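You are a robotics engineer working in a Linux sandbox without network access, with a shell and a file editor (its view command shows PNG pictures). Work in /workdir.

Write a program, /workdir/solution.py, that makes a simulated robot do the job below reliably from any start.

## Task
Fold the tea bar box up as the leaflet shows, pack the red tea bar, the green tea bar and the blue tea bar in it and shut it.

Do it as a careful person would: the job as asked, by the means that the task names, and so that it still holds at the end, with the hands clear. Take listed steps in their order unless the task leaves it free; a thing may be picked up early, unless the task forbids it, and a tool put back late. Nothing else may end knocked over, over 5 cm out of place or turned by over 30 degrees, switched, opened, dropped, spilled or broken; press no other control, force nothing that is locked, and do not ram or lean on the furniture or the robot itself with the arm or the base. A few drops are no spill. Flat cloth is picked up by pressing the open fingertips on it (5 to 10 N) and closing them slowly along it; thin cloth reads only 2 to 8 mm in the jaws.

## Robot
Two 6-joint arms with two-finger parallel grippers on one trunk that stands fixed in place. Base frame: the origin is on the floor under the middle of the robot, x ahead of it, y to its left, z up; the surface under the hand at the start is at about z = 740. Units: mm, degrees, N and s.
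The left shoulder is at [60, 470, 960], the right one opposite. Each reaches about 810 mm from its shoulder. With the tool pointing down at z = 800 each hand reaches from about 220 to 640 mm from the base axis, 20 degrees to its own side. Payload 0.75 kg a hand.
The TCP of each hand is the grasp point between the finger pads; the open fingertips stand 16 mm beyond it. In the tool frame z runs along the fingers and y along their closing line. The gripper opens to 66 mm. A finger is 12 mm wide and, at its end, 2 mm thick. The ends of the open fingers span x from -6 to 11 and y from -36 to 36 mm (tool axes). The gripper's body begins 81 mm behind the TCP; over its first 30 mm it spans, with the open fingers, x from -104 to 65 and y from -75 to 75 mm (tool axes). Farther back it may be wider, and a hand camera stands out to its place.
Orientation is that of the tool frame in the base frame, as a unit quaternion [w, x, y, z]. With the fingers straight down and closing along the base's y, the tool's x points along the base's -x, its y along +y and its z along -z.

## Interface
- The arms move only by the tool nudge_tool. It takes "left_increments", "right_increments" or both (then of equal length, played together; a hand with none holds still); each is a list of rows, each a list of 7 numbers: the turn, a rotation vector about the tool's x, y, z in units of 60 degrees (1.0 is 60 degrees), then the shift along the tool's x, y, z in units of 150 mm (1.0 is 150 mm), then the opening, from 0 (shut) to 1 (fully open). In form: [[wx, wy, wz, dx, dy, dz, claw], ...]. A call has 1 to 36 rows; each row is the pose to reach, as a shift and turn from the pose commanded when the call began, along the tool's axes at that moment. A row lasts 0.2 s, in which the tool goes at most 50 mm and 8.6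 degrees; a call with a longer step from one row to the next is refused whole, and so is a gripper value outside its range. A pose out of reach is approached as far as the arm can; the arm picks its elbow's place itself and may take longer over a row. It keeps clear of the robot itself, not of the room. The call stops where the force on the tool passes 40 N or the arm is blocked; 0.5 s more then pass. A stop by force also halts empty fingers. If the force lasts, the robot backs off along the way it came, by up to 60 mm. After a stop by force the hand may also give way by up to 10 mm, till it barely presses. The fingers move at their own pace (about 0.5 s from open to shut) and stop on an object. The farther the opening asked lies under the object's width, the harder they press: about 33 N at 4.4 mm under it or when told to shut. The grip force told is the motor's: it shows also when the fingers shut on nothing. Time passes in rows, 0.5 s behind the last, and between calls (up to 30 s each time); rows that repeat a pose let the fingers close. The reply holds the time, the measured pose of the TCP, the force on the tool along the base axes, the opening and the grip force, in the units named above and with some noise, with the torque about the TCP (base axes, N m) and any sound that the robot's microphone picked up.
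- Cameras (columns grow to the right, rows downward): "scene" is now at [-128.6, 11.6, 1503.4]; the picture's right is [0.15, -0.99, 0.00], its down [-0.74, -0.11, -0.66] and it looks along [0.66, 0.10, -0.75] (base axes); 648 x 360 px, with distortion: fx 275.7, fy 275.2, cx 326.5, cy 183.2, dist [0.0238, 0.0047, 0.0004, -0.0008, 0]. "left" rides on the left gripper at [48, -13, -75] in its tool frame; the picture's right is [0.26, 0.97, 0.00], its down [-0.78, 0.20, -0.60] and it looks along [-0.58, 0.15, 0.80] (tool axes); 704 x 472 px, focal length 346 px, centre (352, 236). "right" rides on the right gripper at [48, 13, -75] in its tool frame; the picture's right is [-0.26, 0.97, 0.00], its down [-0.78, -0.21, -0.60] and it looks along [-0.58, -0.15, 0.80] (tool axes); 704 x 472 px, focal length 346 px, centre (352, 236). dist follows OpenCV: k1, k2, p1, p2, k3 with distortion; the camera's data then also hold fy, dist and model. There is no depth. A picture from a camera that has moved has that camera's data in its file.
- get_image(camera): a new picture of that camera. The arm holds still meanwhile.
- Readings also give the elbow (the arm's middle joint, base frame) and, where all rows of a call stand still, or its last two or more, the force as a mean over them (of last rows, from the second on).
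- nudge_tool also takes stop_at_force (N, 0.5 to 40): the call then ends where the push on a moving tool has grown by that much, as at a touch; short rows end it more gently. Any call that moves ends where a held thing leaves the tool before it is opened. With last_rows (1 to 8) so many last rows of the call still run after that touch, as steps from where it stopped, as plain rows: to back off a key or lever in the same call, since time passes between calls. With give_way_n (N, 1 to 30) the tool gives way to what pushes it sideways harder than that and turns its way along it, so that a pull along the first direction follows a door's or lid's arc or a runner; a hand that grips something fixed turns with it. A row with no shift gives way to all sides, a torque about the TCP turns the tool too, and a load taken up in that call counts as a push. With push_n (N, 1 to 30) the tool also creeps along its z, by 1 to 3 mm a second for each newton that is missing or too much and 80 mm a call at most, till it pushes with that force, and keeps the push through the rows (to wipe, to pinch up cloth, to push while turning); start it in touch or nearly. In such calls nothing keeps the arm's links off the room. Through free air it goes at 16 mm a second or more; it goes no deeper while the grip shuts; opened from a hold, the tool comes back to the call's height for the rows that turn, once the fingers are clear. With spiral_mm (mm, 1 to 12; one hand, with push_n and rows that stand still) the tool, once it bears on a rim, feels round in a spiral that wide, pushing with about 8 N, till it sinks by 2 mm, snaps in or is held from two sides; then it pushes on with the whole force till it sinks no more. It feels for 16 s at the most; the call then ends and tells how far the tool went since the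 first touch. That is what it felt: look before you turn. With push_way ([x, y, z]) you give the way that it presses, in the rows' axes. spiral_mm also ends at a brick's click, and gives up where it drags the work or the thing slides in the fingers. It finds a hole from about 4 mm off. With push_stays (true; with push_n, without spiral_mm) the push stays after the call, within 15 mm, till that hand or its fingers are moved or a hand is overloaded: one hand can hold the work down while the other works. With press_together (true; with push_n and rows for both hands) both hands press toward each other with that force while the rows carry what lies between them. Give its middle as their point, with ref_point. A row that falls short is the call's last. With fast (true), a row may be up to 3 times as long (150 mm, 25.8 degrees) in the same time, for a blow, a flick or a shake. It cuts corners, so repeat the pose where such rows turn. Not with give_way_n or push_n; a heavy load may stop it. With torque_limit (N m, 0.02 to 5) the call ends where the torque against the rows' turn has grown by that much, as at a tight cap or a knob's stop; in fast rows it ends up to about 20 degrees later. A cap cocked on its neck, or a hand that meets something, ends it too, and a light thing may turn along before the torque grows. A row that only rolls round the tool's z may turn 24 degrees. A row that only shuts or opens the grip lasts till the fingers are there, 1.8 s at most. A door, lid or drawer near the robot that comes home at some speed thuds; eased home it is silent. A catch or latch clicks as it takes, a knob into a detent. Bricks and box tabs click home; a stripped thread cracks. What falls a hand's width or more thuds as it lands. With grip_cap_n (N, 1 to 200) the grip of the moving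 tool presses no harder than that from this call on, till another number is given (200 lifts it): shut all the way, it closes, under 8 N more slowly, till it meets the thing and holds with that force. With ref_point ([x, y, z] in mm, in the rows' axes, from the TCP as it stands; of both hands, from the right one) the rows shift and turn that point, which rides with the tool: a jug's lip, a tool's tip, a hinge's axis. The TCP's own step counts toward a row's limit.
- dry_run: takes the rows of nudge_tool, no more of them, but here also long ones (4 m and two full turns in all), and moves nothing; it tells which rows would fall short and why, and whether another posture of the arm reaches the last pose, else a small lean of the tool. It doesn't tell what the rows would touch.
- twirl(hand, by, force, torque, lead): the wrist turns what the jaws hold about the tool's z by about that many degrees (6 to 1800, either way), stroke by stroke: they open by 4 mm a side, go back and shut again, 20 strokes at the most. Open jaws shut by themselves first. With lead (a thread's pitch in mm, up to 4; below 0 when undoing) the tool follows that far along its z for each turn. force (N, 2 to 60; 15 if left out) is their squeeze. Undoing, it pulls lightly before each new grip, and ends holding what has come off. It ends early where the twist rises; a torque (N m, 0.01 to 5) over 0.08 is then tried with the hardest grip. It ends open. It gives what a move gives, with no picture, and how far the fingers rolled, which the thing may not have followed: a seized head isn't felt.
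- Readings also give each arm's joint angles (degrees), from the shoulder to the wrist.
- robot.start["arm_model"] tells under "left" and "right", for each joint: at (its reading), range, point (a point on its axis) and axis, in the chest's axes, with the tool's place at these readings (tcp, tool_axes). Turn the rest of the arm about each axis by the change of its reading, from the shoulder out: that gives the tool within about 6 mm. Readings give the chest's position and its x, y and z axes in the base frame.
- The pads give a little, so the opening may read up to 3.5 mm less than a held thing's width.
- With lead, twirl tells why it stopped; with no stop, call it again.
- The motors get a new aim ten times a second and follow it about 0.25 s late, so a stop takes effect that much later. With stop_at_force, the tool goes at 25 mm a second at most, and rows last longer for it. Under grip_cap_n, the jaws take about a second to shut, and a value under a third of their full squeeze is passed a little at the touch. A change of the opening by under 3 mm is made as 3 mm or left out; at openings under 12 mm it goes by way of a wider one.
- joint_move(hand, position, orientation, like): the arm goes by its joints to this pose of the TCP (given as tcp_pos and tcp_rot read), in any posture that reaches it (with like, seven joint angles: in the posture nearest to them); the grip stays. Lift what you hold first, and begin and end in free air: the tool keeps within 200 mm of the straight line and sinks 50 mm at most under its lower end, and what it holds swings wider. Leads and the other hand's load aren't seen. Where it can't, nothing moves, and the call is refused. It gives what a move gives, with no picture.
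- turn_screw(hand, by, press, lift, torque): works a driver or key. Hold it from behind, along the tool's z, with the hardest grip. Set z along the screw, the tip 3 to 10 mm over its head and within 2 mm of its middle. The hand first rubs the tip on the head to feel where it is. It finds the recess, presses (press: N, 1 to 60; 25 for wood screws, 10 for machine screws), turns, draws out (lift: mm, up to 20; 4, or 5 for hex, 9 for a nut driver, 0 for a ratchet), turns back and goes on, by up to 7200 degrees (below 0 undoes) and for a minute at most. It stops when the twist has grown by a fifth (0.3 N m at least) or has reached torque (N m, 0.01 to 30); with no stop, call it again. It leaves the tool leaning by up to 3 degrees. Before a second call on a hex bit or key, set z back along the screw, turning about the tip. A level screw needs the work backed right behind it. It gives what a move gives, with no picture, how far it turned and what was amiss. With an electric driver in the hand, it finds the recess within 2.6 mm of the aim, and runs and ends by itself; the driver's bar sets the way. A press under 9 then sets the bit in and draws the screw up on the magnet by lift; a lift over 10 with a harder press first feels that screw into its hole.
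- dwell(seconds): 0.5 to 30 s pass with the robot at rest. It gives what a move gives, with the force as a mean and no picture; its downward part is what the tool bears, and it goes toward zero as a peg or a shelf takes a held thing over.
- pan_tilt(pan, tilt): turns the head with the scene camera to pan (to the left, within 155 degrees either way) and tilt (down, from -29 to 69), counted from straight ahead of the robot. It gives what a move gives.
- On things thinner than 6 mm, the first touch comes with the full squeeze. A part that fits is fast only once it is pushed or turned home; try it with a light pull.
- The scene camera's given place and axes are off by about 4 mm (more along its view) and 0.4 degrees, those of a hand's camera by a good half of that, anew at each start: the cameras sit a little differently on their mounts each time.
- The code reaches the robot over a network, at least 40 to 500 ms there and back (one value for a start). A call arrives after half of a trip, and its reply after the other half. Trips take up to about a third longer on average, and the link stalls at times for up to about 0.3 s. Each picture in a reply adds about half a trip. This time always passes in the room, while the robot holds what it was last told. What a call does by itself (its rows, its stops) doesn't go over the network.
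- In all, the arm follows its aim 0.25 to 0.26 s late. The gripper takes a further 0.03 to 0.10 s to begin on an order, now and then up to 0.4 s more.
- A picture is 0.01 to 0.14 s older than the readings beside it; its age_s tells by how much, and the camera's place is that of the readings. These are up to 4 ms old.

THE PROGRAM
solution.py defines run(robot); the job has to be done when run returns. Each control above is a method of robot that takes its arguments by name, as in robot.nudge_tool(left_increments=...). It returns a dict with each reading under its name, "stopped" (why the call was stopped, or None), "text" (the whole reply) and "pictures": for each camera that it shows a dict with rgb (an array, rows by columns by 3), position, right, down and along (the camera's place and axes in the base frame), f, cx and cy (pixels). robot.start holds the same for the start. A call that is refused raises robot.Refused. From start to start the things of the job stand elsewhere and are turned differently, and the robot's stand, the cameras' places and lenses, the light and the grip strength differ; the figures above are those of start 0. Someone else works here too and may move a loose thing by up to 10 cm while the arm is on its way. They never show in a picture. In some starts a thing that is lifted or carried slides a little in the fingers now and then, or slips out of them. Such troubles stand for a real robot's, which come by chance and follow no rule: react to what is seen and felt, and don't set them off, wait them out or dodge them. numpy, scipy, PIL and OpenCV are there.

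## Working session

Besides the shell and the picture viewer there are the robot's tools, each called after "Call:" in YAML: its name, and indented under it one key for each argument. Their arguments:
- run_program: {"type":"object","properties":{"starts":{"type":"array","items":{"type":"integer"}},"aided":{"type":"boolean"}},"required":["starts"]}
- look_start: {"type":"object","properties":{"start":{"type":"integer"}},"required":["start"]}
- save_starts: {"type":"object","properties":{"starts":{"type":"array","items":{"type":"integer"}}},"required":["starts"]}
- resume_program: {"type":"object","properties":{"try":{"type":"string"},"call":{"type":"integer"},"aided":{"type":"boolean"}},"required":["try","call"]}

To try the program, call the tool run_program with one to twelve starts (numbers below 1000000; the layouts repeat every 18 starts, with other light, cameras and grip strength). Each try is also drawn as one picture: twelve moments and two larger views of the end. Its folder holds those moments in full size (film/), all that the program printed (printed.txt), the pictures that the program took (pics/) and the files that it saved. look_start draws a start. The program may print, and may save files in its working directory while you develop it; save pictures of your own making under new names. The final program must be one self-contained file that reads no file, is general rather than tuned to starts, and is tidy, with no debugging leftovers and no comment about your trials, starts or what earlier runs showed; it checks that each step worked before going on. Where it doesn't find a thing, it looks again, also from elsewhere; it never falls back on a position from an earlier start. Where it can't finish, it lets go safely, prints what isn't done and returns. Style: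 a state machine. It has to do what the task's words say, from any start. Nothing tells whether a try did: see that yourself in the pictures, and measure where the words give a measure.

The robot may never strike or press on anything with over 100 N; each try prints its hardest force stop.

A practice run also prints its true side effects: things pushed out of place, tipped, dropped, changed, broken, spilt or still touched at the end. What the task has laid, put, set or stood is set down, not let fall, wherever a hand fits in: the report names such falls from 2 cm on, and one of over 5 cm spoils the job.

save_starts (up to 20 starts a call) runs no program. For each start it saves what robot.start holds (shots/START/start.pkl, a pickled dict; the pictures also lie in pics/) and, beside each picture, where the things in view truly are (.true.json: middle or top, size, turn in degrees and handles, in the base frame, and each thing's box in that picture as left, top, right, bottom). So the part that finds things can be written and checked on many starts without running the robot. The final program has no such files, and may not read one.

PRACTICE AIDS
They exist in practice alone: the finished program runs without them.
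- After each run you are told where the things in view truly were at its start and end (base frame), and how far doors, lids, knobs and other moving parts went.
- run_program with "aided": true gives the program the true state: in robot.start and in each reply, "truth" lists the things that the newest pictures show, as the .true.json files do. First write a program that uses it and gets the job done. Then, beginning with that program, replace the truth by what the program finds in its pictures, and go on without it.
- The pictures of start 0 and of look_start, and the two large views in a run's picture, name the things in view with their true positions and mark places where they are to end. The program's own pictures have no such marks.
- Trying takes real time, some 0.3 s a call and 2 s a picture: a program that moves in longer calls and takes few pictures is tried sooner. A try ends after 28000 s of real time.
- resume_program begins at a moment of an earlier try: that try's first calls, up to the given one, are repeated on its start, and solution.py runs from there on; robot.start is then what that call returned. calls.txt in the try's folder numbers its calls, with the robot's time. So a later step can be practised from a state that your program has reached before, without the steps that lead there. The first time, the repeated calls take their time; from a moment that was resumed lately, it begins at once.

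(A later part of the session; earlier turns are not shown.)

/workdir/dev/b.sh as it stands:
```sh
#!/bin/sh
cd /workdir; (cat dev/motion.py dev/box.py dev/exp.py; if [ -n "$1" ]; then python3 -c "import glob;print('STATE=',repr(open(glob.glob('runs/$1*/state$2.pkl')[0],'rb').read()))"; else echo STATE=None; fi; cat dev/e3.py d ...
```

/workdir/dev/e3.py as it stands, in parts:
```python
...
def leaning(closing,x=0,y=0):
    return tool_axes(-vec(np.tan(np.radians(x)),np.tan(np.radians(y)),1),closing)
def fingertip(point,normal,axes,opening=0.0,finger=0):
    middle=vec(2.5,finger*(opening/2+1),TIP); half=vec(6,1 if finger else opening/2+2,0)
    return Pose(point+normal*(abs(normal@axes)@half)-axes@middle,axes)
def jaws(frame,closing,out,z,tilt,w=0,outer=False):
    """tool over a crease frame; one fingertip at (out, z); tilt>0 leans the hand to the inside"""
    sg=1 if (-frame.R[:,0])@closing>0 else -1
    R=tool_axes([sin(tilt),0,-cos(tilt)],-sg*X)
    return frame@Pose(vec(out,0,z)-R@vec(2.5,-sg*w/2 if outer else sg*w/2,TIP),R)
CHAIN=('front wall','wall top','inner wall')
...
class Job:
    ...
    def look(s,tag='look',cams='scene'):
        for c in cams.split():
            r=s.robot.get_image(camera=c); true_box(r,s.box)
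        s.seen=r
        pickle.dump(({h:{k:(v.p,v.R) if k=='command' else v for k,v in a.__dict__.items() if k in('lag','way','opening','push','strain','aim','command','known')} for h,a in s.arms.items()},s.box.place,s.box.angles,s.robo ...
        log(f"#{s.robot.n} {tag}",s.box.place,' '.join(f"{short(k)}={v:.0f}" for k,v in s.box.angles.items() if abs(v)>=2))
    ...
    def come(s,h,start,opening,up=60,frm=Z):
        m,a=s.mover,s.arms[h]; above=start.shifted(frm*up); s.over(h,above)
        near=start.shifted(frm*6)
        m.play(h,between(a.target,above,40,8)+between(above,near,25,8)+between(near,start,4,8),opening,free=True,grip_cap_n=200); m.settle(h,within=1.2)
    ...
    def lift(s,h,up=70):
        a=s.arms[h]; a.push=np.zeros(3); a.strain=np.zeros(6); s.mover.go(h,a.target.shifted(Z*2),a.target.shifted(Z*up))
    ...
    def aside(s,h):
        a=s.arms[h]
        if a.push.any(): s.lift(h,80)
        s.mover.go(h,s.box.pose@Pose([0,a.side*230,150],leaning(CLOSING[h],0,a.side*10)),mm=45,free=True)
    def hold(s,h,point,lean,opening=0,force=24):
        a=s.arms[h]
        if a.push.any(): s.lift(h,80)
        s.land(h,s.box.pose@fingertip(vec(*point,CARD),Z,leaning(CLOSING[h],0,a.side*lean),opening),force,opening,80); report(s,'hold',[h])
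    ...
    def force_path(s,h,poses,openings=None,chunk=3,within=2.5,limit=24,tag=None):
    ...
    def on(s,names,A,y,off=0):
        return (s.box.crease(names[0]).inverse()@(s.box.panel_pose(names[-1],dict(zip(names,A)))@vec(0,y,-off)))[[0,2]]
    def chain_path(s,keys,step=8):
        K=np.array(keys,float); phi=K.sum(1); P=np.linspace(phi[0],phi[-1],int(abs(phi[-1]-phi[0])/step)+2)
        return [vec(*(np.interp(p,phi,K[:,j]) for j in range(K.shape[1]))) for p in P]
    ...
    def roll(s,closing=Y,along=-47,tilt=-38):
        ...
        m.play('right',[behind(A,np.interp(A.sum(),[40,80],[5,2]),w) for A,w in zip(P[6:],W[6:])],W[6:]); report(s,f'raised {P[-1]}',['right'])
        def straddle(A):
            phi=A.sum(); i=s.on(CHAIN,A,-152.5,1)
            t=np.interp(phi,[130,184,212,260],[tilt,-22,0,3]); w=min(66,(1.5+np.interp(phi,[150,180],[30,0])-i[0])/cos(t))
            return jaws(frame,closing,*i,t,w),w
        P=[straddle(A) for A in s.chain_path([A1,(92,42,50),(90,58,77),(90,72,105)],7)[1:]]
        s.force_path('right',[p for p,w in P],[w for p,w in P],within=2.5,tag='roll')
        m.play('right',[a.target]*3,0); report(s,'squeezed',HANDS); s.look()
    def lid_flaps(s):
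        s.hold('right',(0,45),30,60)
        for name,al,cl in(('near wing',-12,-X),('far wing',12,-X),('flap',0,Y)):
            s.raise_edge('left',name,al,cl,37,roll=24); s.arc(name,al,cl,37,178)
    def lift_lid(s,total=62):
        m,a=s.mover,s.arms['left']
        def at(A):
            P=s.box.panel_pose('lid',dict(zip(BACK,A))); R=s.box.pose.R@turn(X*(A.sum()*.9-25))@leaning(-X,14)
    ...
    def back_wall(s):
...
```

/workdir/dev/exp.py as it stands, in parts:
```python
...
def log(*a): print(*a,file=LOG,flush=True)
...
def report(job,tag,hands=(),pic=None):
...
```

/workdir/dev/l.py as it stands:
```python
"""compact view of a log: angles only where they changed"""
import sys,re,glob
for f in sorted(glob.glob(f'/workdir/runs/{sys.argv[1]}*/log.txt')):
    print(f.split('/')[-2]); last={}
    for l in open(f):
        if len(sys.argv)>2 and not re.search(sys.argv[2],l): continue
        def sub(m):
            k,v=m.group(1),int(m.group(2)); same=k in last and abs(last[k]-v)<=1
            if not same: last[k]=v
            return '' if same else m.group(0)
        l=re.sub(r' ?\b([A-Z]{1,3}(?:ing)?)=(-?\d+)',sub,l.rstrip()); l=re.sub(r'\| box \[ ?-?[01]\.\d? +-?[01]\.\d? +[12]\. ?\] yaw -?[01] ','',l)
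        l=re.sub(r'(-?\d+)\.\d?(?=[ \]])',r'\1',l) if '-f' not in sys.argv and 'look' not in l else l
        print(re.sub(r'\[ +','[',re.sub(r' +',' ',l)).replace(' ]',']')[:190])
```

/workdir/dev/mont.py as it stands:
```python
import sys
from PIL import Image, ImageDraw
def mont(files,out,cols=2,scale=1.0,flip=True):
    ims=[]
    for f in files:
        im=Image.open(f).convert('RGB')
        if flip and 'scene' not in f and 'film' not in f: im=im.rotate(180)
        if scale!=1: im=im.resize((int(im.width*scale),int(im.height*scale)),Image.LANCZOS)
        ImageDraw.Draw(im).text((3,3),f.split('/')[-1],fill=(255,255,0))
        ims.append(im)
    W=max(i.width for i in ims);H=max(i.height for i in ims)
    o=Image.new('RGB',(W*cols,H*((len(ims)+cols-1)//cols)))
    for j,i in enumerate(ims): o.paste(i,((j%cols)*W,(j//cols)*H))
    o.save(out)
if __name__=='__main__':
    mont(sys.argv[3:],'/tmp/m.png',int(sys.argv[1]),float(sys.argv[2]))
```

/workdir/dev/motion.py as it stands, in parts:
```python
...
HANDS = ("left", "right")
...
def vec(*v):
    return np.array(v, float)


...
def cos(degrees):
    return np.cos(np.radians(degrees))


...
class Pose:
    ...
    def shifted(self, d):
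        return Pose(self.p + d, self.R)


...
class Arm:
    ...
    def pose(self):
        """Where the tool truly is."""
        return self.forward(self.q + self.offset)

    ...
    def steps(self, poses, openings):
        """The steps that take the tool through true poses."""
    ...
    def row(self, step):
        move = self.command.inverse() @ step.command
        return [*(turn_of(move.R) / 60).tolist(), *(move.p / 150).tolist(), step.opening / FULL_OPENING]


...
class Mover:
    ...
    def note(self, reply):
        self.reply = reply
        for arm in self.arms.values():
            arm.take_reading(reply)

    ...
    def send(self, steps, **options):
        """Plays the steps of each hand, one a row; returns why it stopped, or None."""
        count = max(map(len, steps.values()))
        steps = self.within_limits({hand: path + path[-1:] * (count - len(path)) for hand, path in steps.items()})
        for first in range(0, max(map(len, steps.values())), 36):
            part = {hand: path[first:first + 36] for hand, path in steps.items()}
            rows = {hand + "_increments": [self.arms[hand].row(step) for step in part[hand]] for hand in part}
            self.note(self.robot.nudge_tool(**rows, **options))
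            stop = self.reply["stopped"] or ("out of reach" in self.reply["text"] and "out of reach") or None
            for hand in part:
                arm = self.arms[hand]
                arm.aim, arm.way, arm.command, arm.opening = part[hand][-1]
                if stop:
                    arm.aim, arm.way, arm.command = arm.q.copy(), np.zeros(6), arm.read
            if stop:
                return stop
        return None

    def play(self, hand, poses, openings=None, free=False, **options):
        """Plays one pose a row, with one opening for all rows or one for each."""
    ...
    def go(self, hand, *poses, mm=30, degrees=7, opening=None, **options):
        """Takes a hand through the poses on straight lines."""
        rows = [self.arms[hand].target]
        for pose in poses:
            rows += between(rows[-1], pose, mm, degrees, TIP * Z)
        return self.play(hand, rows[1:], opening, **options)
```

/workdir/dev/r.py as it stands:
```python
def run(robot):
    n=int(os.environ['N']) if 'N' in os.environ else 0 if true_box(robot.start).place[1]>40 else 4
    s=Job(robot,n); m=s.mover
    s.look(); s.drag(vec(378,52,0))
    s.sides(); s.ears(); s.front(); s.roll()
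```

```bash
cd /workdir; python3 - <<'E'
import re
s=open('dev/motion.py').read()
s=s.replace('''            if stop:
                return stop
        return None
''','''            if self.reply["stopped"]:
                self.restore([hand for hand in HANDS if hand not in part])
            if stop:
                return stop
        return None

    def restore(self, hands):
        """A stop makes both arms' commands equal to their readings: this sends the idle ones their aims again."""
        for hand in hands:
            arm, reply = self.arms[hand], self.reply
            arm.command = arm.read
            if arm.push.any():
                step = arm.steps([arm.target], [arm.opening])[-1]
                self.note(self.robot.nudge_tool(**{hand + "_increments": [arm.row(step)]}))
                arm.command, self.reply = step.command, reply
''')
open('dev/motion.py','w').write(s)
s=open('dev/e3.py').read()
a=s.index("        def straddle(A):"); b=s.index("    def lid_flaps")
s=s[:a]+'''        def straddle(A):
            phi=A.sum(); i=s.on(CHAIN,A,-123.4-np.interp(phi,[130,205],[31,38]),1)
            t=np.interp(phi,[130,184,212],[tilt,-22,0]); w=min(66,(1.5+np.interp(phi,[150,180],[30,0])-i[0])/cos(t))
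            return jaws(frame,closing,*i,t,w),w
        P=[straddle(A) for A in s.chain_path([A1,(92,50,42),(90,68,57)],7)[1:]]
        s.force_path('right',[p for p,w in P],[w for p,w in P],within=2.5,chunk=4,tag='roll')
        w0=P[-1][1]; shut=lambda w,z:jaws(frame,closing,1.5-w,z,0,w)
        for w,z in((w0-8,25),(w0-16,26),(w0-24,27)):
            m.play('right',[shut(w+4,z-.5),shut(w,z),shut(w,z)],[a.opening,w+4,w]); report(s,f'closing {w:.0f}',['right'])
        m.play('right',[shut(12,28)]+[shut(10,28)]*4,[a.opening,0,0,0,0],grip_cap_n=16); report(s,'squeezed',HANDS); s.look('squeezed','left right')
        for z in(24,20):
            s.force_path('right',[shut(10,z)],limit=28,tag=f'down {z}')
        s.look('down','right'); a.strain=np.zeros(6); m.play('right',[a.pose]*3,[0,0,0]); m.play('right',[a.target]*3,[22]*3,grip_cap_n=200); report(s,'opened',HANDS); s.look('opened','left right')
'''+s[b:]
open('dev/e3.py','w').write(s)
open('dev/r.py','w').write('''def run(robot):
    s=Job(robot,4); m=s.mover
    s.roll()
''')
E
dev/b.sh 033_start4 155
```

```text
(no output)
```

Call:
resume_program:
  try: "033_start4"
  call: 155
  aided: true

```text
start 4: the program ran to its end; ended at 328 s after 36 calls; force stops 0; side effects: gs flat box is still touched; gs flat box front is still touched; gs flat box inner is still touched; picture: runs/034_start4/film.png
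truly, at the start (base frame, mm): tea bar box middle [404.0, 11.0, 741.0], turned -6.0 degrees; tea bar middle [405.0, -271.0, 749.0], turned 91.0 degrees; tea bar box inside top [405.0, 13.0, 743.0], turned -6.0 degrees; tea bar middle [597.0, -99.0, 749.0], turned -78.0 degrees; tea bar middle [518.0, -218.0, 749.0], turned -51.0 degrees; tea bar box left back ear middle [305.0, 115.0, 741.0], turned to 0.0 degrees (shut 90.0, open 0.0); tea bar box back wall middle [414.0, 105.0, 741.0], turned to -0.0 degrees (shut 90.0, open 0.0); tea bar box left side middle [296.0, 22.0, 741.0], turned to 0.0 degrees (shut 90.0, open 0.0); tea bar box left lid wing middle [325.0, 206.0, 741.0], turned to 0.0 degrees (shut 90.0, open 0.0); tea bar box lid middle [423.0, 193.0, 741.0], turned to -0.0 degrees (shut 90.0, open 0.0); tea bar box left front ear middle [286.0, -75.0, 741.0], turned to -0.0 degrees (shut 90.0, open 0.0); tea bar box front wall middle [395.0, -83.0, 741.0], turned to -0.0 degrees (shut 90.0, open 0.0); tea bar box right back ear middle [522.0, 93.0, 741.0], turned to 0.0 degrees (shut 90.0, open 0.0); tea bar box right side middle [513.0, 0.0, 741.0], turned to 0.0 degrees (shut 90.0, open 0.0); tea bar box right lid wing middle [522.0, 186.0, 741.0], turned to 0.0 degrees (shut 90.0, open 0.0); tea bar box lid flap middle [431.0, 277.0, 741.0], turned to 0.0 degrees (shut 90.0, open 0.0)
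truly, at the end (base frame, mm): tea bar box middle [379.0, 56.0, 741.0], turned 2.0 degrees; tea bar middle [405.0, -271.0, 749.0], turned 91.0 degrees; tea bar box inside top [379.0, 58.0, 743.0], turned 2.0 degrees; tea bar middle [597.0, -99.0, 749.0], turned -78.0 degrees; tea bar middle [518.0, -218.0, 749.0], turned -51.0 degrees; tea bar box left front ear middle [323.0, -14.0, 764.0], turned to 89.5 degrees (shut 90.0, open 0.0); tea bar box wall top middle [381.0, -14.0, 786.0], turned to 92.7 degrees (shut 90.0, open 0.0); tea bar box back wall middle [377.0, 150.0, 742.0], turned to 0.0 degrees (shut 90.0, open 0.0); tea bar box inner wall middle [381.0, 3.0, 768.0], turned to 53.2 degrees (shut 90.0, open 0.0); tea bar box front wall middle [381.0, -17.0, 764.0], turned to 88.0 degrees (shut 90.0, open 0.0); tea bar box right back ear middle [439.0, 124.0, 764.0], turned to 94.1 degrees (shut 90.0, open 0.0); tea bar box left back ear middle [317.0, 121.0, 764.0], turned to 92.0 degrees (shut 90.0, open 0.0); tea bar box left side middle [293.0, 54.0, 764.0], turned to 90.0 degrees (shut 90.0, open 0.0); tea bar box right side middle [466.0, 58.0, 764.0], turned to 90.0 degrees (shut 90.0, open 0.0); tea bar box lid middle [375.0, 239.0, 742.0], turned to -0.0 degrees (shut 90.0, open 0.0); tea bar box right lid wing middle [473.0, 244.0, 742.0], turned to 0.0 degrees (shut 90.0, open 0.0)
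truly, parts that move: tea bar box left back ear turns from 90 (shut) to 0 (open) degrees: 0 at the start, -72.5 to 172 on the way, 92 at the end; tea bar box back wall turns from 90 (shut) to 0 (open) degrees: -0 at the start, -0.1 to 0.1 on the way, 0 at the end; tea bar box left side turns from 90 (shut) to 0 (open) degrees: 0 at the start, 0 to 159 on the way, 90 at the end; tea bar box left lid wing turns from 90 (shut) to 0 (open) degrees: 0 at the start, 0 to 0.1 on the way, 0.1 at the end; tea bar box lid turns from 90 (shut) to 0 (open) degrees: -0 at the start, -0.1 to 0.1 on the way, -0 at the end; tea bar box left front ear turns from 90 (shut) to 0 (open) degrees: -0 at the start, -72.5 to 153.2 on the way, 89.5 at the end; tea bar box front wall turns from 90 (shut) to 0 (open) degrees: -0 at the start, -0.1 to 91.8 on the way, 88 at the end; tea bar box right back ear turns from 90 (shut) to 0 (open) degrees: 0 at the start, -73.8 to 172 on the way, 94.1 at the end
nts'] [2.2, -1.9, 22.7] [-2.5, -4.6, 2.9] [381.1, 99.7, 759.3] [338.6, -32.4, 808.5] 
166 nudge_tool ['right_increments'] [2.3, -1.8, 22.0] [-1.7, -5.5, 3.3] [381.1, 99.9, 759.4] [339.4, -18.6, 801.4] 
167 nudge_tool ['right_increments'] [1.6, -1.4, 22.6] [-1.9, -4.8, 5.8] [381.1, 99.9, 759.4] [340.4, -6.4, 797.2] 
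168 nudge_tool ['right_increments'] [2.1, -1.2, 22.0] [1.2, -2.7, 5.8] [381.1, 99.9, 759.5] [340.6, -6.2, 795.3] 
169 nudge_tool ['right_increments'] [1.9, -1.6, 22.5] [1.3, 0.3, 2.9] [381.0, 99.9, 759.5] [339.3, -6.6, 791.2] 
170 nudge_tool ['right_increments'] [1.8, -0.9, 21.4] [-0.6, -2.5, 3.0] [381.0, 99.9, 759.5] [337.6, -7.9, 782.4] 
171 nudge_tool ['right_increments'] [1.6, -1.3, 23.3] [-0.7, -1.5, 2.4] [380.9, 99.9, 759.5] [337.6, -6.8, 783.1] 
172 nudge_tool ['right_increments'] [1.5, -1.2, 21.1] [0.1, 0.3, 3.7] [380.9, 99.9, 759.5] [337.6, -6.7, 783.3] 
173 nudge_tool ['right_increments'] [0.8, -2.1, 20.8] [0.4, 4.1, 0.5] [380.9, 99.9, 759.5] [336.3, -10.5, 779.5] 
174 nudge_tool ['right_increments'] [1.3, -2.6, 21.1] [1.0, 5.6, 1.7] [380.8, 99.9, 759.5] [335.1, -13.6, 781.6] 
175 nudge_tool ['right_increments'] [1.6, -1.2, 22.6] [2.9, 7.6, 0.8] [380.8, 99.9, 759.5] [334.9, -16.5, 783.0] 
176 nudge_tool ['right_increments'] [0.8, -2.1, 22.2] [4.4, 9.5, 0.6] [380.7, 99.8, 759.5] [334.9, -17.2, 782.9] 
179 nudge_tool ['right_increments'] [2.4, -2.6, 20.1] [0.2, 3.0, 10.2] [380.7, 99.8, 759.5] [335.0, -17.3, 782.9] 
180 nudge_tool ['right_increments'] [2.1, -3.1, 20.3] [-1.2, 4.3, 11.4] [380.7, 99.8, 759.5] [335.0, -17.3, 782.9] 
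181 nudge_tool ['right_increments'] [2.0, -2.8, 21.3] [-1.6, 5.9, 9.7] [380.7, 99.7, 759.5] [335.1, -17.4, 782.9] 
182 nudge_tool ['right_increments'] [2.3, -3.4, 20.3] [-2.3, 5.2, 11.2] [380.6, 99.7, 759.5] [335.1, -17.4, 782.9] 
183 nudge_tool ['right_increments'] [2.4, -2.3, 19.9] [-3.1, 5.1, 14.4] [380.6, 99.7, 759.4] [335.2, -17.5, 782.9] 
184 nudge_tool ['right_increments'] [3.0, -3.1, 20.0] [-6.0, 4.4, 21.7] [380.7, 99.7, 759.4] [335.3, -17.4, 782.9] 
185 nudge_tool ['right_increments'] [2.5, -4.3, 20.1] [-7.4, 3.4, 22.9] [380.7, 99.7, 759.4] [335.5, -17.5, 782.7] 
186 nudge_tool ['right_increments'] [2.5, -3.3, 21.0] [-6.7, 3.9, 25.0] [380.8, 99.7, 759.4] [335.8, -17.2, 782.0] 
188 nudge_tool ['right_increments'] [0.4, -0.5, 23.3] [0.6, -1.1, -3.7] [380.6, 99.6, 759.5] [335.3, -17.2, 781.6] 
189 nudge_tool ['right_increments'] [1.5, -0.9, 23.0] [0.3, 0.4, -1.9] [380.6, 99.6, 759.6] [334.7, -15.1, 783.4]
```

```bash
cd /workdir; python3 dev/l.py 034 | cut -c1-260; ls runs/034_start4/pics
```

```text
034_start4
jump right
290 #162 raised [38 3 13]: FW=17 WT=14 IW=34 NS=86 NFE=82 NBE=92 FS=85 FFE=81 FBE=94 | l tip [1 32 5] e [1 -0 -0] F [2 -0 22] w 0 | r tip [-45 -137 52] e [-1 -4 -2] F [-2 -4 -1] w 0.0
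292 #163 raised [92 7 15]: FW=84 WT=9 IW=26 NS=84 NFE=89 FS=83 FFE=89 | r tip [-42 -86 61] e [1 -2 1] F [-0 -2 1] w 65.8
295 #165 roll 0 i1: FW=91 WT=14 IW=32 NFE=96 FFE=95 | r tip [-43 -72 55] e [1 -1 0] F [-2 -4 2] w 65.5
297 #166 roll 4 i0: WT=37 IW=35 NFE=105 FFE=103 | r tip [-42 -58 48] e [1 -0 0] F [-1 -5 3] w 59.1
302 #169 roll 8 i2: WT=57 IW=47 NFE=96 FFE=95 | r tip [-43 -48 36] e [0 2 -0] F [1 0 2] w 45.2
306 #172 roll 12 i2: FW=87 WT=80 NS=88 NFE=89 FS=88 FFE=89 | r tip [-46 -52 27] e [-1 0 -1] F [0 0 3] w 39.8
308 #173 closing 32: WT=87 IW=50 | r tip [-47 -56 23] e [-2 0 -1] F [0 4 0] w 33.0
310 #174 closing 24: WT=92 IW=53 | r tip [-48 -59 25] e [-4 1 -0] F [1 5 1] w 24.1
312 #175 closing 16: FW=89 WT=97 IW=60 NS=90 FS=90 | r tip [-48 -61 27] e [-4 3 0] F [3 7 0] w 17.3
314 #176 squeezed: IW=62 | l tip [0 33 5] e [1 0 0] F [0 -2 22] w 0 | r tip [-48 -62 27] e [-4 5 -0] F [4 9 0] w 16.1
#178 squeezed [379 55 1]
319 #182 down 24 0 i2: | r tip [-47 -63 27] e [-4 5 3] F [-2 5 11] w 16.0
324 #186 down 20 0 i2: | r tip [-46 -63 26] e [-3 5 6] F [-6 4 25] w 16.5
#187 down [379 55 1]
327 #189 opened: WT=93 IW=53 | l tip [1 32 5] e [1 -0 0] F [1 -0 23] w 0 | r tip [-48 -60 27] e [-1 2 1] F [0 0 -1] w 21.8
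#191 opened [379 55 1]
189_scene.json
189_scene.png
213_left.json
213_left.png
214_right.json
214_right.png
223_right.json
223_right.png
226_left.json
226_left.png
227_right.json
227_right.png
```

```bash
cd /workdir; python3 dev/mont.py 2 1 runs/034_start4/pics/213_left.png runs/034_start4/pics/214_right.png runs/034_start4/pics/226_left.png runs/034_start4/pics/227_right.png
```

```text
(no output)
```

View /tmp/m.png

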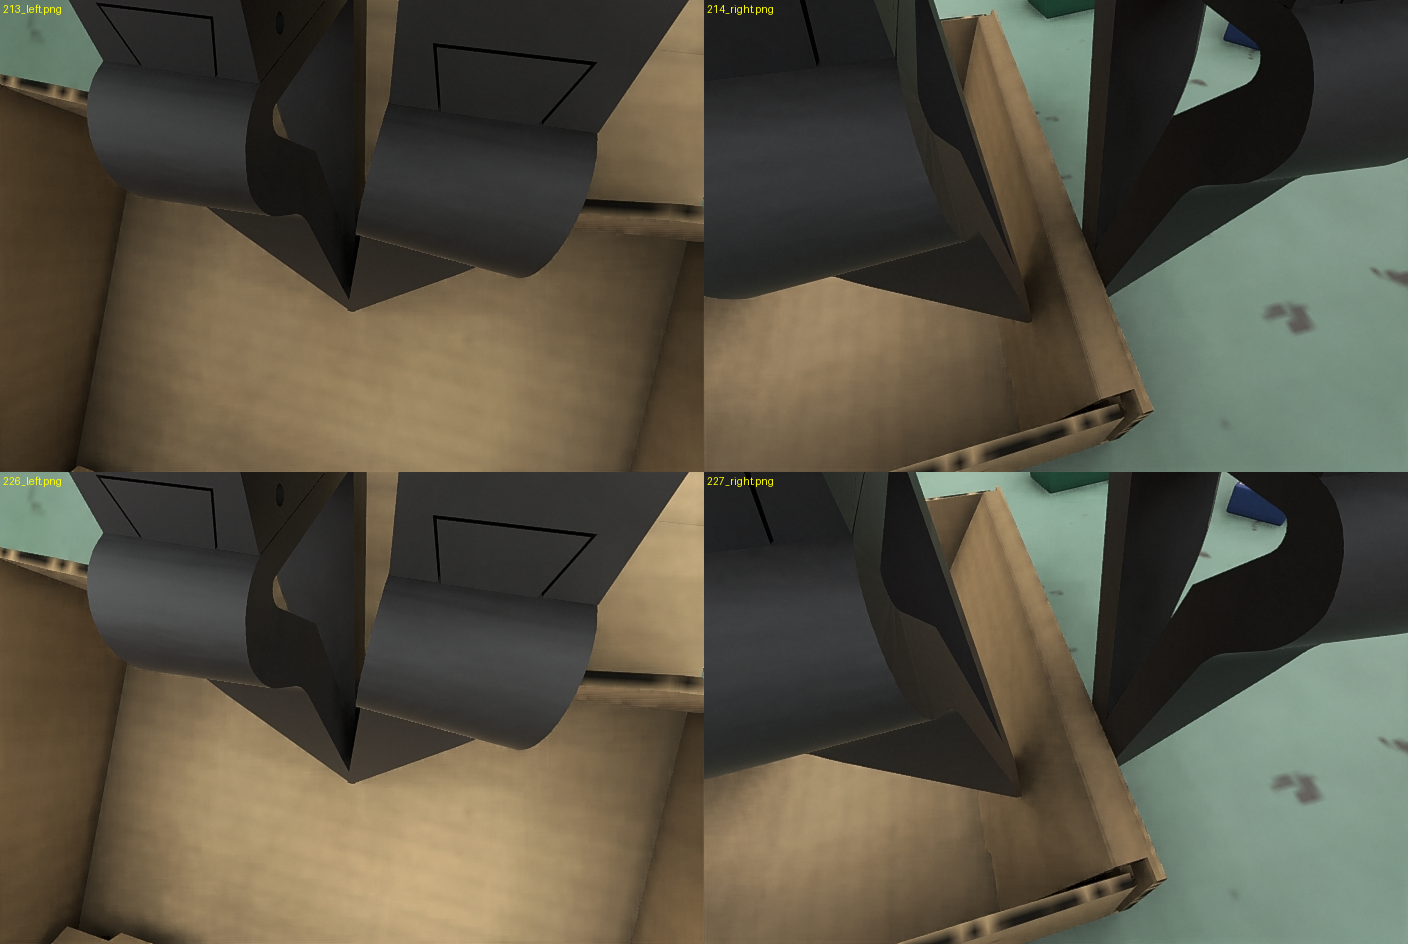

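```bash
cd /workdir; python3 - <<'E'
s=open('dev/e3.py').read()
a=s.index("        w0=P[-1][1]; shut="); b=s.index("    def lid_flaps")
s=s[:a]+'''        shut=lambda w,z,t=2:jaws(frame,closing,1.5-w,z,t,w)
        K=[(39,20),(37,14),(34,9),(32,6)]
        s.force_path('right',[shut(*k) for k in K],[k[0] for k in K],within=1.5,chunk=2,limit=16,tag='deep')
        a.strain=np.zeros(6)
        for w in(26,20):
            m.play('right',[shut(w+3,6),shut(w,6),shut(w,6)],[a.opening,w+3,w]); report(s,f'closing {w:.0f}',['right'])
        m.play('right',[shut(15,6)]+[shut(10,6)]*4,[a.opening,0,0,0,0],grip_cap_n=16); report(s,'squeezed',HANDS); s.look('squeezed','right')
        m.play('right',[shut(10,6)]*4,0,grip_cap_n=200); report(s,'squeezed hard',HANDS)
        m.play('right',[a.target]*3,[22]*3); report(s,'opened',HANDS); s.look('opened','right')
'''+s[b:]
open('dev/e3.py','w').write(s)
E
dev/b.sh 033_start4 155
```

```text
(no output)
```

Call:
resume_program:
  try: "033_start4"
  call: 155
  aided: true

```text
start 4: the program ran to its end; ended at 328 s after 33 calls; force stops 0; side effects: gs flat box is still touched; picture: runs/035_start4/film.png
truly, at the start (base frame, mm): tea bar box middle [404.0, 11.0, 741.0], turned -6.0 degrees; tea bar middle [405.0, -271.0, 749.0], turned 91.0 degrees; tea bar box inside top [405.0, 13.0, 743.0], turned -6.0 degrees; tea bar middle [597.0, -99.0, 749.0], turned -78.0 degrees; tea bar middle [518.0, -218.0, 749.0], turned -51.0 degrees; tea bar box left back ear middle [305.0, 115.0, 741.0], turned to 0.0 degrees (shut 90.0, open 0.0); tea bar box back wall middle [414.0, 105.0, 741.0], turned to -0.0 degrees (shut 90.0, open 0.0); tea bar box left side middle [296.0, 22.0, 741.0], turned to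 0.0 degrees (shut 90.0, open 0.0); tea bar box left lid wing middle [325.0, 206.0, 741.0], turned to 0.0 degrees (shut 90.0, open 0.0); tea bar box lid middle [423.0, 193.0, 741.0], turned to -0.0 degrees (shut 90.0, open 0.0); tea bar box left front ear middle [286.0, -75.0, 741.0], turned to -0.0 degrees (shut 90.0, open 0.0); tea bar box front wall middle [395.0, -83.0, 741.0], turned to -0.0 degrees (shut 90.0, open 0.0); tea bar box right back ear middle [522.0, 93.0, 741.0], turned to 0.0 degrees (shut 90.0, open 0.0); tea bar box right side middle [513.0, 0.0, 741.0], turned to 0.0 degrees (shut 90.0, open 0.0); tea bar box right lid wing middle [522.0, 186.0, 741.0], turned to 0.0 degrees (shut 90.0, open 0.0); tea bar box lid flap middle [431.0, 277.0, 741.0], turned to 0.0 degrees (shut 90.0, open 0.0)
truly, at the end (base frame, mm): tea bar box middle [379.0, 56.0, 741.0], turned 1.0 degrees; tea bar middle [405.0, -271.0, 749.0], turned 91.0 degrees; tea bar box inside top [379.0, 57.0, 743.0], turned 1.0 degrees; tea bar middle [597.0, -99.0, 749.0], turned -78.0 degrees; tea bar middle [518.0, -218.0, 749.0], turned -51.0 degrees; tea bar box left front ear middle [323.0, -14.0, 764.0], turned to 89.6 degrees (shut 90.0, open 0.0); tea bar box front wall middle [381.0, -16.0, 764.0], turned to 89.7 degrees (shut 90.0, open 0.0); tea bar box inner wall middle [381.0, -9.0, 767.0], turned to 108.2 degrees (shut 90.0, open 0.0); tea bar box wall top middle [381.0, -13.0, 788.0], turned to 69.8 degrees (shut 90.0, open 0.0); tea bar box back wall middle [377.0, 150.0, 742.0], turned to 0.0 degrees (shut 90.0, open 0.0); tea bar box right back ear middle [439.0, 124.0, 764.0], turned to 94.1 degrees (shut 90.0, open 0.0); tea bar box left back ear middle [317.0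, 121.0, 764.0], turned to 92.0 degrees (shut 90.0, open 0.0); tea bar box left side middle [293.0, 54.0, 764.0], turned to 90.0 degrees (shut 90.0, open 0.0); tea bar box right side middle [466.0, 58.0, 764.0], turned to 89.9 degrees (shut 90.0, open 0.0); tea bar box lid middle [375.0, 239.0, 742.0], turned to -0.0 degrees (shut 90.0, open 0.0); tea bar box right lid wing middle [474.0, 244.0, 742.0], turned to 0.0 degrees (shut 90.0, open 0.0)
truly, parts that move: tea bar box left back ear turns from 90 (shut) to 0 (open) degrees: 0 at the start, 0 to 92.1 on the way, 92 at the end; tea bar box back wall turns from 90 (shut) to 0 (open) degrees: -0 at the start, -0 to -0 on the way, 0 at the end; tea bar box left side turns from 90 (shut) to 0 (open) degrees: 0 at the start, 0 to 90 on the way, 90 at the end; tea bar box left lid wing turns from 90 (shut) to 0 (open) degrees: 0 at the start, 0 to 0 on the way, 0 at the end; tea bar box lid turns from 90 (shut) to 0 (open) degrees: -0 at the start, -0 to -0 on the way, -0 at the end; tea bar box left front ear turns from 90 (shut) to 0 (open) degrees: -0 at the start, -0 to 103.8 on the way, 89.6 at the end; tea bar box front wall turns from 90 (shut) to 0 (open) degrees: -0 at the start, -0 to 91.7 on the way, 89.7 at the end; tea bar box right back ear turns from 90 (shut) to 0 (open) degrees: 0 at the start, 0 to 94.1 on the way, 94.1 at the end
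right_increments'] [1.6, -1.0, 22.2] [-2.2, -5.1, 3.9] [381.1, 99.7, 759.3] [339.7, -18.6, 801.1] 
166 nudge_tool ['right_increments'] [1.7, -1.7, 21.9] [-1.4, -3.7, 5.1] [381.3, 99.7, 759.4] [341.2, -6.2, 796.2] 
167 nudge_tool ['right_increments'] [1.5, -1.4, 22.3] [2.3, -1.6, 4.6] [381.2, 99.7, 759.4] [341.3, -6.0, 795.6] 
168 nudge_tool ['right_increments'] [1.3, -1.1, 22.2] [2.8, 0.9, 4.8] [381.2, 99.7, 759.4] [341.2, -6.1, 794.2] 
169 nudge_tool ['right_increments'] [1.9, -1.8, 22.4] [2.5, 1.9, 3.1] [381.2, 99.7, 759.4] [338.6, -7.5, 792.1] 
170 nudge_tool ['right_increments'] [1.7, -1.2, 21.9] [-0.2, -1.3, 3.1] [381.1, 99.7, 759.4] [335.4, -9.5, 781.2] 
171 nudge_tool ['right_increments'] [0.7, -1.2, 22.6] [-1.4, -2.3, 3.3] [381.1, 99.7, 759.4] [335.4, -7.9, 782.0] 
172 nudge_tool ['right_increments'] [1.7, -1.9, 21.9] [-0.1, -1.5, 2.6] [381.1, 99.7, 759.4] [335.6, -6.3, 782.1] 
173 nudge_tool ['right_increments'] [1.3, -1.6, 22.7] [-2.3, -1.9, 1.9] [381.1, 99.7, 759.4] [335.6, -6.2, 782.1] 
174 nudge_tool ['right_increments'] [1.8, -2.2, 22.4] [-0.6, 3.5, 2.5] [381.1, 99.7, 759.4] [336.9, -8.4, 772.0] 
175 nudge_tool ['right_increments'] [2.3, -2.5, 22.2] [-2.2, -1.2, 3.9] [381.1, 99.7, 759.4] [337.3, -11.1, 768.2] 
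176 nudge_tool ['right_increments'] [1.6, -2.3, 22.7] [-1.2, 1.0, 2.2] [381.1, 99.7, 759.4] [338.7, -8.8, 768.4] 
177 nudge_tool ['right_increments'] [1.4, -1.2, 21.9] [-0.5, 1.6, 1.1] [381.1, 99.7, 759.4] [339.3, -8.2, 768.4] 
178 nudge_tool ['right_increments'] [2.1, -1.7, 21.5] [0.0, 1.9, 4.8] [381.1, 99.7, 759.4] [340.3, -9.3, 765.7] 
179 nudge_tool ['right_increments'] [2.0, -2.0, 21.8] [1.3, 2.3, 3.0] [381.0, 99.7, 759.4] [340.9, -10.8, 761.3] 
180 nudge_tool ['right_increments'] [2.4, -1.9, 21.4] [0.4, 2.9, 2.0] [381.0, 99.7, 759.4] [340.8, -11.5, 760.8] 
181 nudge_tool ['right_increments'] [0.2, -0.9, 21.7] [1.5, 4.0, 0.1] [381.0, 99.7, 759.4] [340.6, -13.2, 759.9] 
182 nudge_tool ['right_increments'] [2.1, -1.8, 23.0] [2.2, 6.5, -1.0] [380.9, 99.7, 759.4] [337.9, -12.0, 761.6] 
183 nudge_tool ['right_increments'] [1.7, -2.0, 21.9] [3.1, 7.4, 0.0] [380.8, 99.6, 759.4] [337.5, -13.6, 762.3] 
184 nudge_tool ['right_increments'] [1.0, -1.7, 22.2] [2.6, 6.5, -0.4] [380.7, 99.6, 759.4] [337.4, -16.3, 762.6] 
186 nudge_tool ['right_increments'] [2.2, -1.6, 22.5] [1.9, 5.1, 0.1] [380.7, 99.7, 759.4] [337.5, -20.0, 762.9] 
187 nudge_tool ['right_increments'] [1.5, -1.3, 21.9] [1.5, 2.0, -0.8] [380.7, 99.7, 759.4] [338.1, -21.5, 762.8]
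```

```bash
cd /workdir; python3 dev/l.py 035 | cut -c1-260; ls runs/035_start4/pics
```

```text
035_start4
jump right
289 #161 raised [38 3 13]: FW=16 WT=14 IW=35 NS=86 NFE=82 NBE=92 FS=85 FFE=81 FBE=94 | l tip [1 32 5] e [1 -0 -0] F [1 -1 21] w 0 | r tip [-45 -137 52] e [-1 -4 -3] F [-1 -5 -1] w 0.0
291 #162 raised [92 7 15]: FW=84 WT=9 IW=26 NS=84 NFE=89 FS=83 FFE=88 | r tip [-42 -85 61] e [1 -1 1] F [-1 -1 2] w 65.7
294 #164 roll 0 i1: FW=91 WT=14 IW=33 NFE=94 FFE=94 | r tip [-43 -71 55] e [1 -0 -0] F [-1 -4 3] w 65.5
296 #165 roll 4 i0: WT=37 IW=36 NFE=104 FFE=102 | r tip [-42 -58 48] e [2 -0 0] F [-2 -5 3] w 58.2
302 #169 roll 8 i2: WT=56 IW=46 NFE=95 FFE=95 | r tip [-44 -49 37] e [0 1 0] F [2 1 3] w 45.3
307 #173 roll 12 i2: FW=87 WT=81 NS=88 NFE=90 FS=88 FFE=90 | r tip [-48 -51 26] e [-3 1 -3] F [-2 -1 1] w 40.0
 !! clearance hands 15 table 96 platform 106
 !! clearance hands 15 table 96 platform 106
 !! clearance hands 15 table 96 platform 106
 !! clearance hands 15 table 96 platform 106
313 #177 deep 0 i2: WT=96 IW=48 NS=90 FS=90 | r tip [-44 -54 12] e [0 0 -2] F [-0 1 1] w 37.3
 !! clearance hands 15 table 88 platform 106
 !! clearance hands 16 table 88 platform 107
 !! clearance hands 16 table 88 platform 107
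 !! clearance hands 16 table 88 platform 107
318 #181 deep 2 i2: FW=89 IW=60 | r tip [-43 -59 4] e [1 -2 -2] F [1 4 0] w 32.3
 !! clearance hands 16 table 87 platform 107
320 #182 closing 26: IW=62 | r tip [-45 -58 5] e [-1 2 -0] F [2 6 -1] w 26.4
322 #183 closing 20: WT=88 IW=74 | r tip [-46 -59 6] e [-1 3 0] F [3 7 0] w 22.3
324 #184 squeezed: WT=76 IW=93 | l tip [0 32 5] e [1 -0 -0] F [1 -1 22] w 0 | r tip [-46 -62 6] e [-1 6 0] F [2 6 -0] w 16.9
#185 squeezed [379 55 1] WT=74 IW=96
326 #186 squeezed hard: WT=70 IW=110 | l tip [1 32 5] e [1 0 -0] F [2 -1 22] w 0 | r tip [-45 -66 7] e [-1 2 0] F [2 5 0] w 8.3
328 #187 opened: IW=108 | l tip [1 32 5] e [1 0 -0] F [1 -1 21] w 0 | r tip [-44 -67 6] e [-1 0 0] F [1 2 -0] w 22.3
#188 opened [379 55 1]
190_scene.json
190_scene.png
222_right.json
222_right.png
225_right.json
225_right.png
```

```bash
cd /workdir; python3 dev/mont.py 2 1 runs/035_start4/pics/222_right.png runs/035_start4/pics/225_right.png; tail -5 runs/035_start4/calls.txt | cut -c1-300
```

```text
184 324.2 s nudge_tool
185 324.5 s get_image
186 326.3 s nudge_tool
187 328.1 s nudge_tool
188 328.3 s get_image
```

View /tmp/m.png

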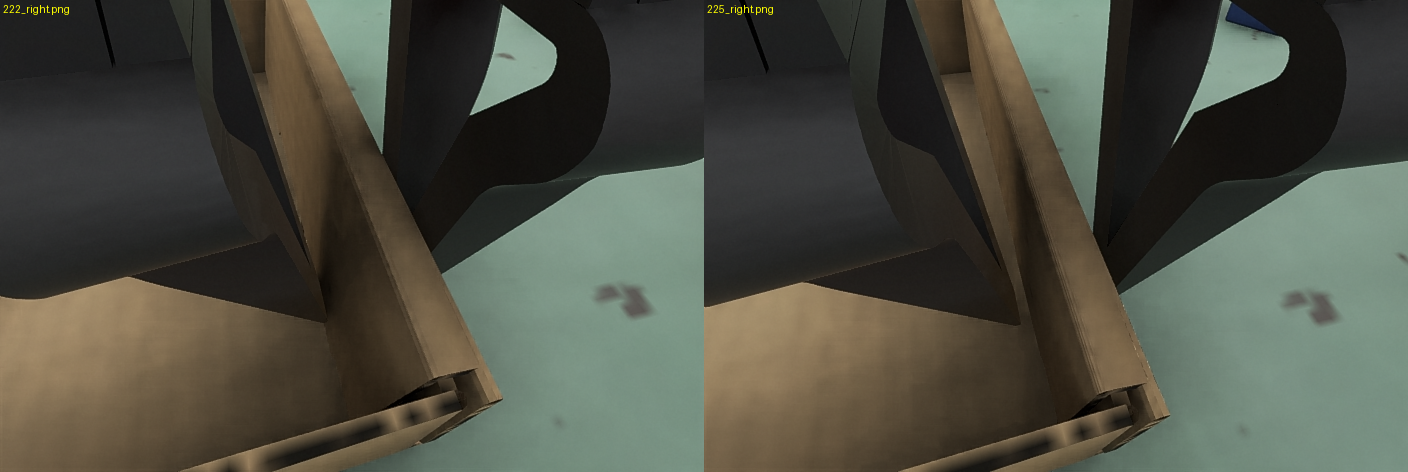

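```bash
cd /workdir; python3 - <<'E'
s=open('dev/e3.py').read()
b=s.index("    def lid_flaps")
s=s[:b]+'''    def seat(s):
        m,a=s.mover,s.arms['right']; s.lift('right',70); s.aside('left')
        p=s.box.pose@fingertip(vec(0,-67.5,50),Z,leaning(X,0,-8),66)
        s.come('right',p.shifted(Z*4),66,30)
        m.go('right',p.shifted(-Z*4),mm=3); report(s,'touch',['right'])
        for f in(10,20,30):
            a.push=-Z*f; m.go('right',p.shifted(-Z*2)); report(s,f'seat {f}',['right']); log(m.reply['text'][-200:].replace('\\n','|'))
        s.lift('right',50); s.look('seated','right scene')
'''+s[b:]
open('dev/e3.py','w').write(s)
open('dev/r.py','w').write('''def run(robot):
    s=Job(robot,4); m=s.mover
    s.seat(); s.lid_flaps(); s.lift_lid(); s.hold('right',(0,-22),12,60); s.back_wall()
''')
E
dev/b.sh 035_start4 188
```

```text
(no output)
```

Call:
resume_program:
  try: "035_start4"
  call: 188
  aided: true

```text
start 4: the program ran to its end; ended at 616 s after 180 calls; force stops 11, the hardest at 53 N; side effects: gs flat box is still touched; picture: runs/036_start4/film.png
truly, at the start (base frame, mm): tea bar box middle [404.0, 11.0, 741.0], turned -6.0 degrees; tea bar middle [405.0, -271.0, 749.0], turned 91.0 degrees; tea bar box inside top [405.0, 13.0, 743.0], turned -6.0 degrees; tea bar middle [597.0, -99.0, 749.0], turned -78.0 degrees; tea bar middle [518.0, -218.0, 749.0], turned -51.0 degrees; tea bar box left back ear middle [305.0, 115.0, 741.0], turned to 0.0 degrees (shut 90.0, open 0.0); tea bar box back wall middle [414.0, 105.0, 741.0], turned to -0.0 degrees (shut 90.0, open 0.0); tea bar box left side middle [296.0, 22.0, 741.0], turned to 0.0 degrees (shut 90.0, open 0.0); tea bar box left lid wing middle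 [325.0, 206.0, 741.0], turned to 0.0 degrees (shut 90.0, open 0.0); tea bar box lid middle [423.0, 193.0, 741.0], turned to -0.0 degrees (shut 90.0, open 0.0); tea bar box left front ear middle [286.0, -75.0, 741.0], turned to -0.0 degrees (shut 90.0, open 0.0); tea bar box front wall middle [395.0, -83.0, 741.0], turned to -0.0 degrees (shut 90.0, open 0.0); tea bar box right back ear middle [522.0, 93.0, 741.0], turned to 0.0 degrees (shut 90.0, open 0.0); tea bar box right side middle [513.0, 0.0, 741.0], turned to 0.0 degrees (shut 90.0, open 0.0); tea bar box right lid wing middle [522.0, 186.0, 741.0], turned to 0.0 degrees (shut 90.0, open 0.0); tea bar box lid flap middle [431.0, 277.0, 741.0], turned to 0.0 degrees (shut 90.0, open 0.0)
truly, at the end (base frame, mm): tea bar box middle [380.0, 51.0, 741.0], turned 3.0 degrees; tea bar middle [405.0, -271.0, 749.0], turned 91.0 degrees; tea bar box inside top [380.0, 52.0, 743.0], turned 3.0 degrees; tea bar middle [597.0, -99.0, 749.0], turned -78.0 degrees; tea bar middle [518.0, -218.0, 749.0], turned -51.0 degrees; tea bar box inner wall middle [384.0, -29.0, 786.0], turned to 62.5 degrees (shut 90.0, open 0.0); tea bar box front wall middle [384.0, -36.0, 758.0], turned to 46.4 degrees (shut 90.0, open 0.0); tea bar box left front ear middle [325.0, -22.0, 764.0], turned to 86.3 degrees (shut 90.0, open 0.0); tea bar box right front ear middle [442.0, -17.0, 765.0], turned to 85.5 degrees (shut 90.0, open 0.0); tea bar box left side middle [293.0, 47.0, 764.0], turned to 89.4 degrees (shut 90.0, open 0.0); tea bar box right side middle [467.0, 55.0, 764.0], turned to 88.6 degrees (shut 90.0, open 0.0); tea bar box left back ear middle [316.0, 115.0, 764.0], turned to 91.9 degrees (shut 90.0, open 0.0);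 tea bar box right back ear middle [439.0, 120.0, 765.0], turned to 93.9 degrees (shut 90.0, open 0.0); tea bar box back wall middle [376.0, 145.0, 742.0], turned to 0.0 degrees (shut 90.0, open 0.0); tea bar box lid flap middle [369.0, 298.0, 759.0], turned to 98.2 degrees (shut 90.0, open 0.0); tea bar box lid middle [372.0, 234.0, 742.0], turned to -0.0 degrees (shut 90.0, open 0.0)
truly, parts that move: tea bar box left back ear turns from 90 (shut) to 0 (open) degrees: 0 at the start, 0 to 92.1 on the way, 91.9 at the end; tea bar box back wall turns from 90 (shut) to 0 (open) degrees: -0 at the start, -0 to -0 on the way, 0 at the end; tea bar box left side turns from 90 (shut) to 0 (open) degrees: 0 at the start, 0 to 90 on the way, 89.4 at the end; tea bar box left lid wing turns from 90 (shut) to 0 (open) degrees: 0 at the start, 0 to 1.1 on the way, 1.1 at the end; tea bar box lid turns from 90 (shut) to 0 (open) degrees: -0 at the start, -0 to 0.2 on the way, -0 at the end; tea bar box left front ear turns from 90 (shut) to 0 (open) degrees: -0 at the start, -0 to 103.8 on the way, 86.3 at the end; tea bar box front wall turns from 90 (shut) to 0 (open) degrees: -0 at the start, -0 to 91.7 on the way, 46.4 at the end; tea bar box right back ear turns from 90 (shut) to 0 (open) degrees: 0 at the start, 0 to 94.1 on the way, 93.9 at the end
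.6] 
348 nudge_tool ['left_increments'] [-0.1, -0.1, -0.7] [-0.9, -1.5, 17.9] [310.0, 243.8, 866.9] [381.5, 82.3, 755.6] 
350 nudge_tool ['right_increments'] [0.0, 0.3, -0.5] [-1.1, -0.4, -0.8] [310.5, 243.5, 867.5] [383.2, 87.0, 853.0] 
351 nudge_tool ['right_increments'] [0.3, -0.7, -0.9] [0.7, 1.2, 2.1] [311.1, 243.4, 868.1] [385.7, 23.9, 777.9] 
352 nudge_tool ['right_increments'] [-0.5, -0.1, -0.7] [1.1, 0.2, 0.7] [311.3, 243.3, 868.2] [385.4, 20.0, 771.2] 
353 nudge_tool ['right_increments'] [0.2, -0.2, -0.9] [-2.4, -3.8, 1.5] [311.3, 243.4, 868.4] [382.9, 20.1, 767.4] 
354 nudge_tool ['right_increments'] [-0.5, 0.0, -0.7] [-2.6, -3.3, 1.1] [311.4, 243.4, 868.6] [384.0, 20.1, 765.6] 
355 nudge_tool ['right_increments'] [-0.5, -0.8, -1.2] [2.0, 2.7, -0.8] [311.3, 243.3, 869.0] [384.4, 21.8, 765.8] 
356 nudge_tool ['right_increments'] [0.0, -0.6, -1.2] [-3.1, -3.4, 3.8] [311.6, 243.3, 869.2] [383.5, 20.0, 757.6] 
357 nudge_tool ['right_increments'] [1.0, -1.6, -1.0] [2.1, 2.4, 19.7] [311.7, 243.3, 869.4] [383.9, 19.7, 757.3] 
358 nudge_tool ['right_increments'] [0.7, -0.5, -1.0] [0.9, 1.7, 23.2] [311.8, 243.3, 869.5] [384.0, 19.7, 757.3] 
359 nudge_tool ['left_increments'] [-1.2, 1.2, 4.6] [0.3, -0.1, 4.5] [367.1, 320.1, 754.8] [383.7, 20.1, 757.3] stopped in row 20 (left hand): the force on the tool passed its limit at 49 N (the readings are from after the stop); the commanded pose is now the measured one
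360 nudge_tool ['right_increments'] [-1.2, 1.0, 3.7] [1.0, 1.5, 20.7] [367.2, 320.1, 754.8] [383.9, 19.5, 757.3] 
361 nudge_tool ['left_increments'] [-1.5, -0.4, 0.8] [0.1, 0.5, 3.8] [367.3, 318.5, 756.2] [383.6, 19.9, 757.4] stopped in row 4 (left hand): the force on the tool passed its limit at 53 N (the readings are from after the stop); the commanded pose is now the measured one
362 nudge_tool ['right_increments'] [-1.3, -0.3, 0.8] [2.5, 5.1, 20.4] [367.4, 318.8, 756.4] [384.0, 19.6, 757.3] 
363 nudge_tool ['left_increments'] [0.3, 0.3, 0.4] [-0.4, 2.2, 20.0] [372.6, 148.3, 846.7] [383.9, 19.0, 757.6] 
364 nudge_tool ['left_increments'] [-1.3, 1.0, 0.9] [0.8, 2.4, 18.2] [374.0, 145.8, 795.2] [383.8, 19.0, 757.6] 
365 nudge_tool ['left_increments'] [-0.9, 1.4, 1.1] [1.7, 2.0, 19.2] [377.4, 143.1, 797.3] [383.8, 19.0, 757.6] 
366 nudge_tool ['left_increments'] [-1.8, 0.9, 1.1] [0.0, 1.8, 18.9] [377.8, 140.9, 798.1] [383.8, 19.0, 757.6] 
367 nudge_tool ['left_increments'] [0.3, 0.5, -1.9] [1.4, 2.2, 20.3] [363.6, 293.2, 952.3] [383.8, 19.0, 757.6]
```

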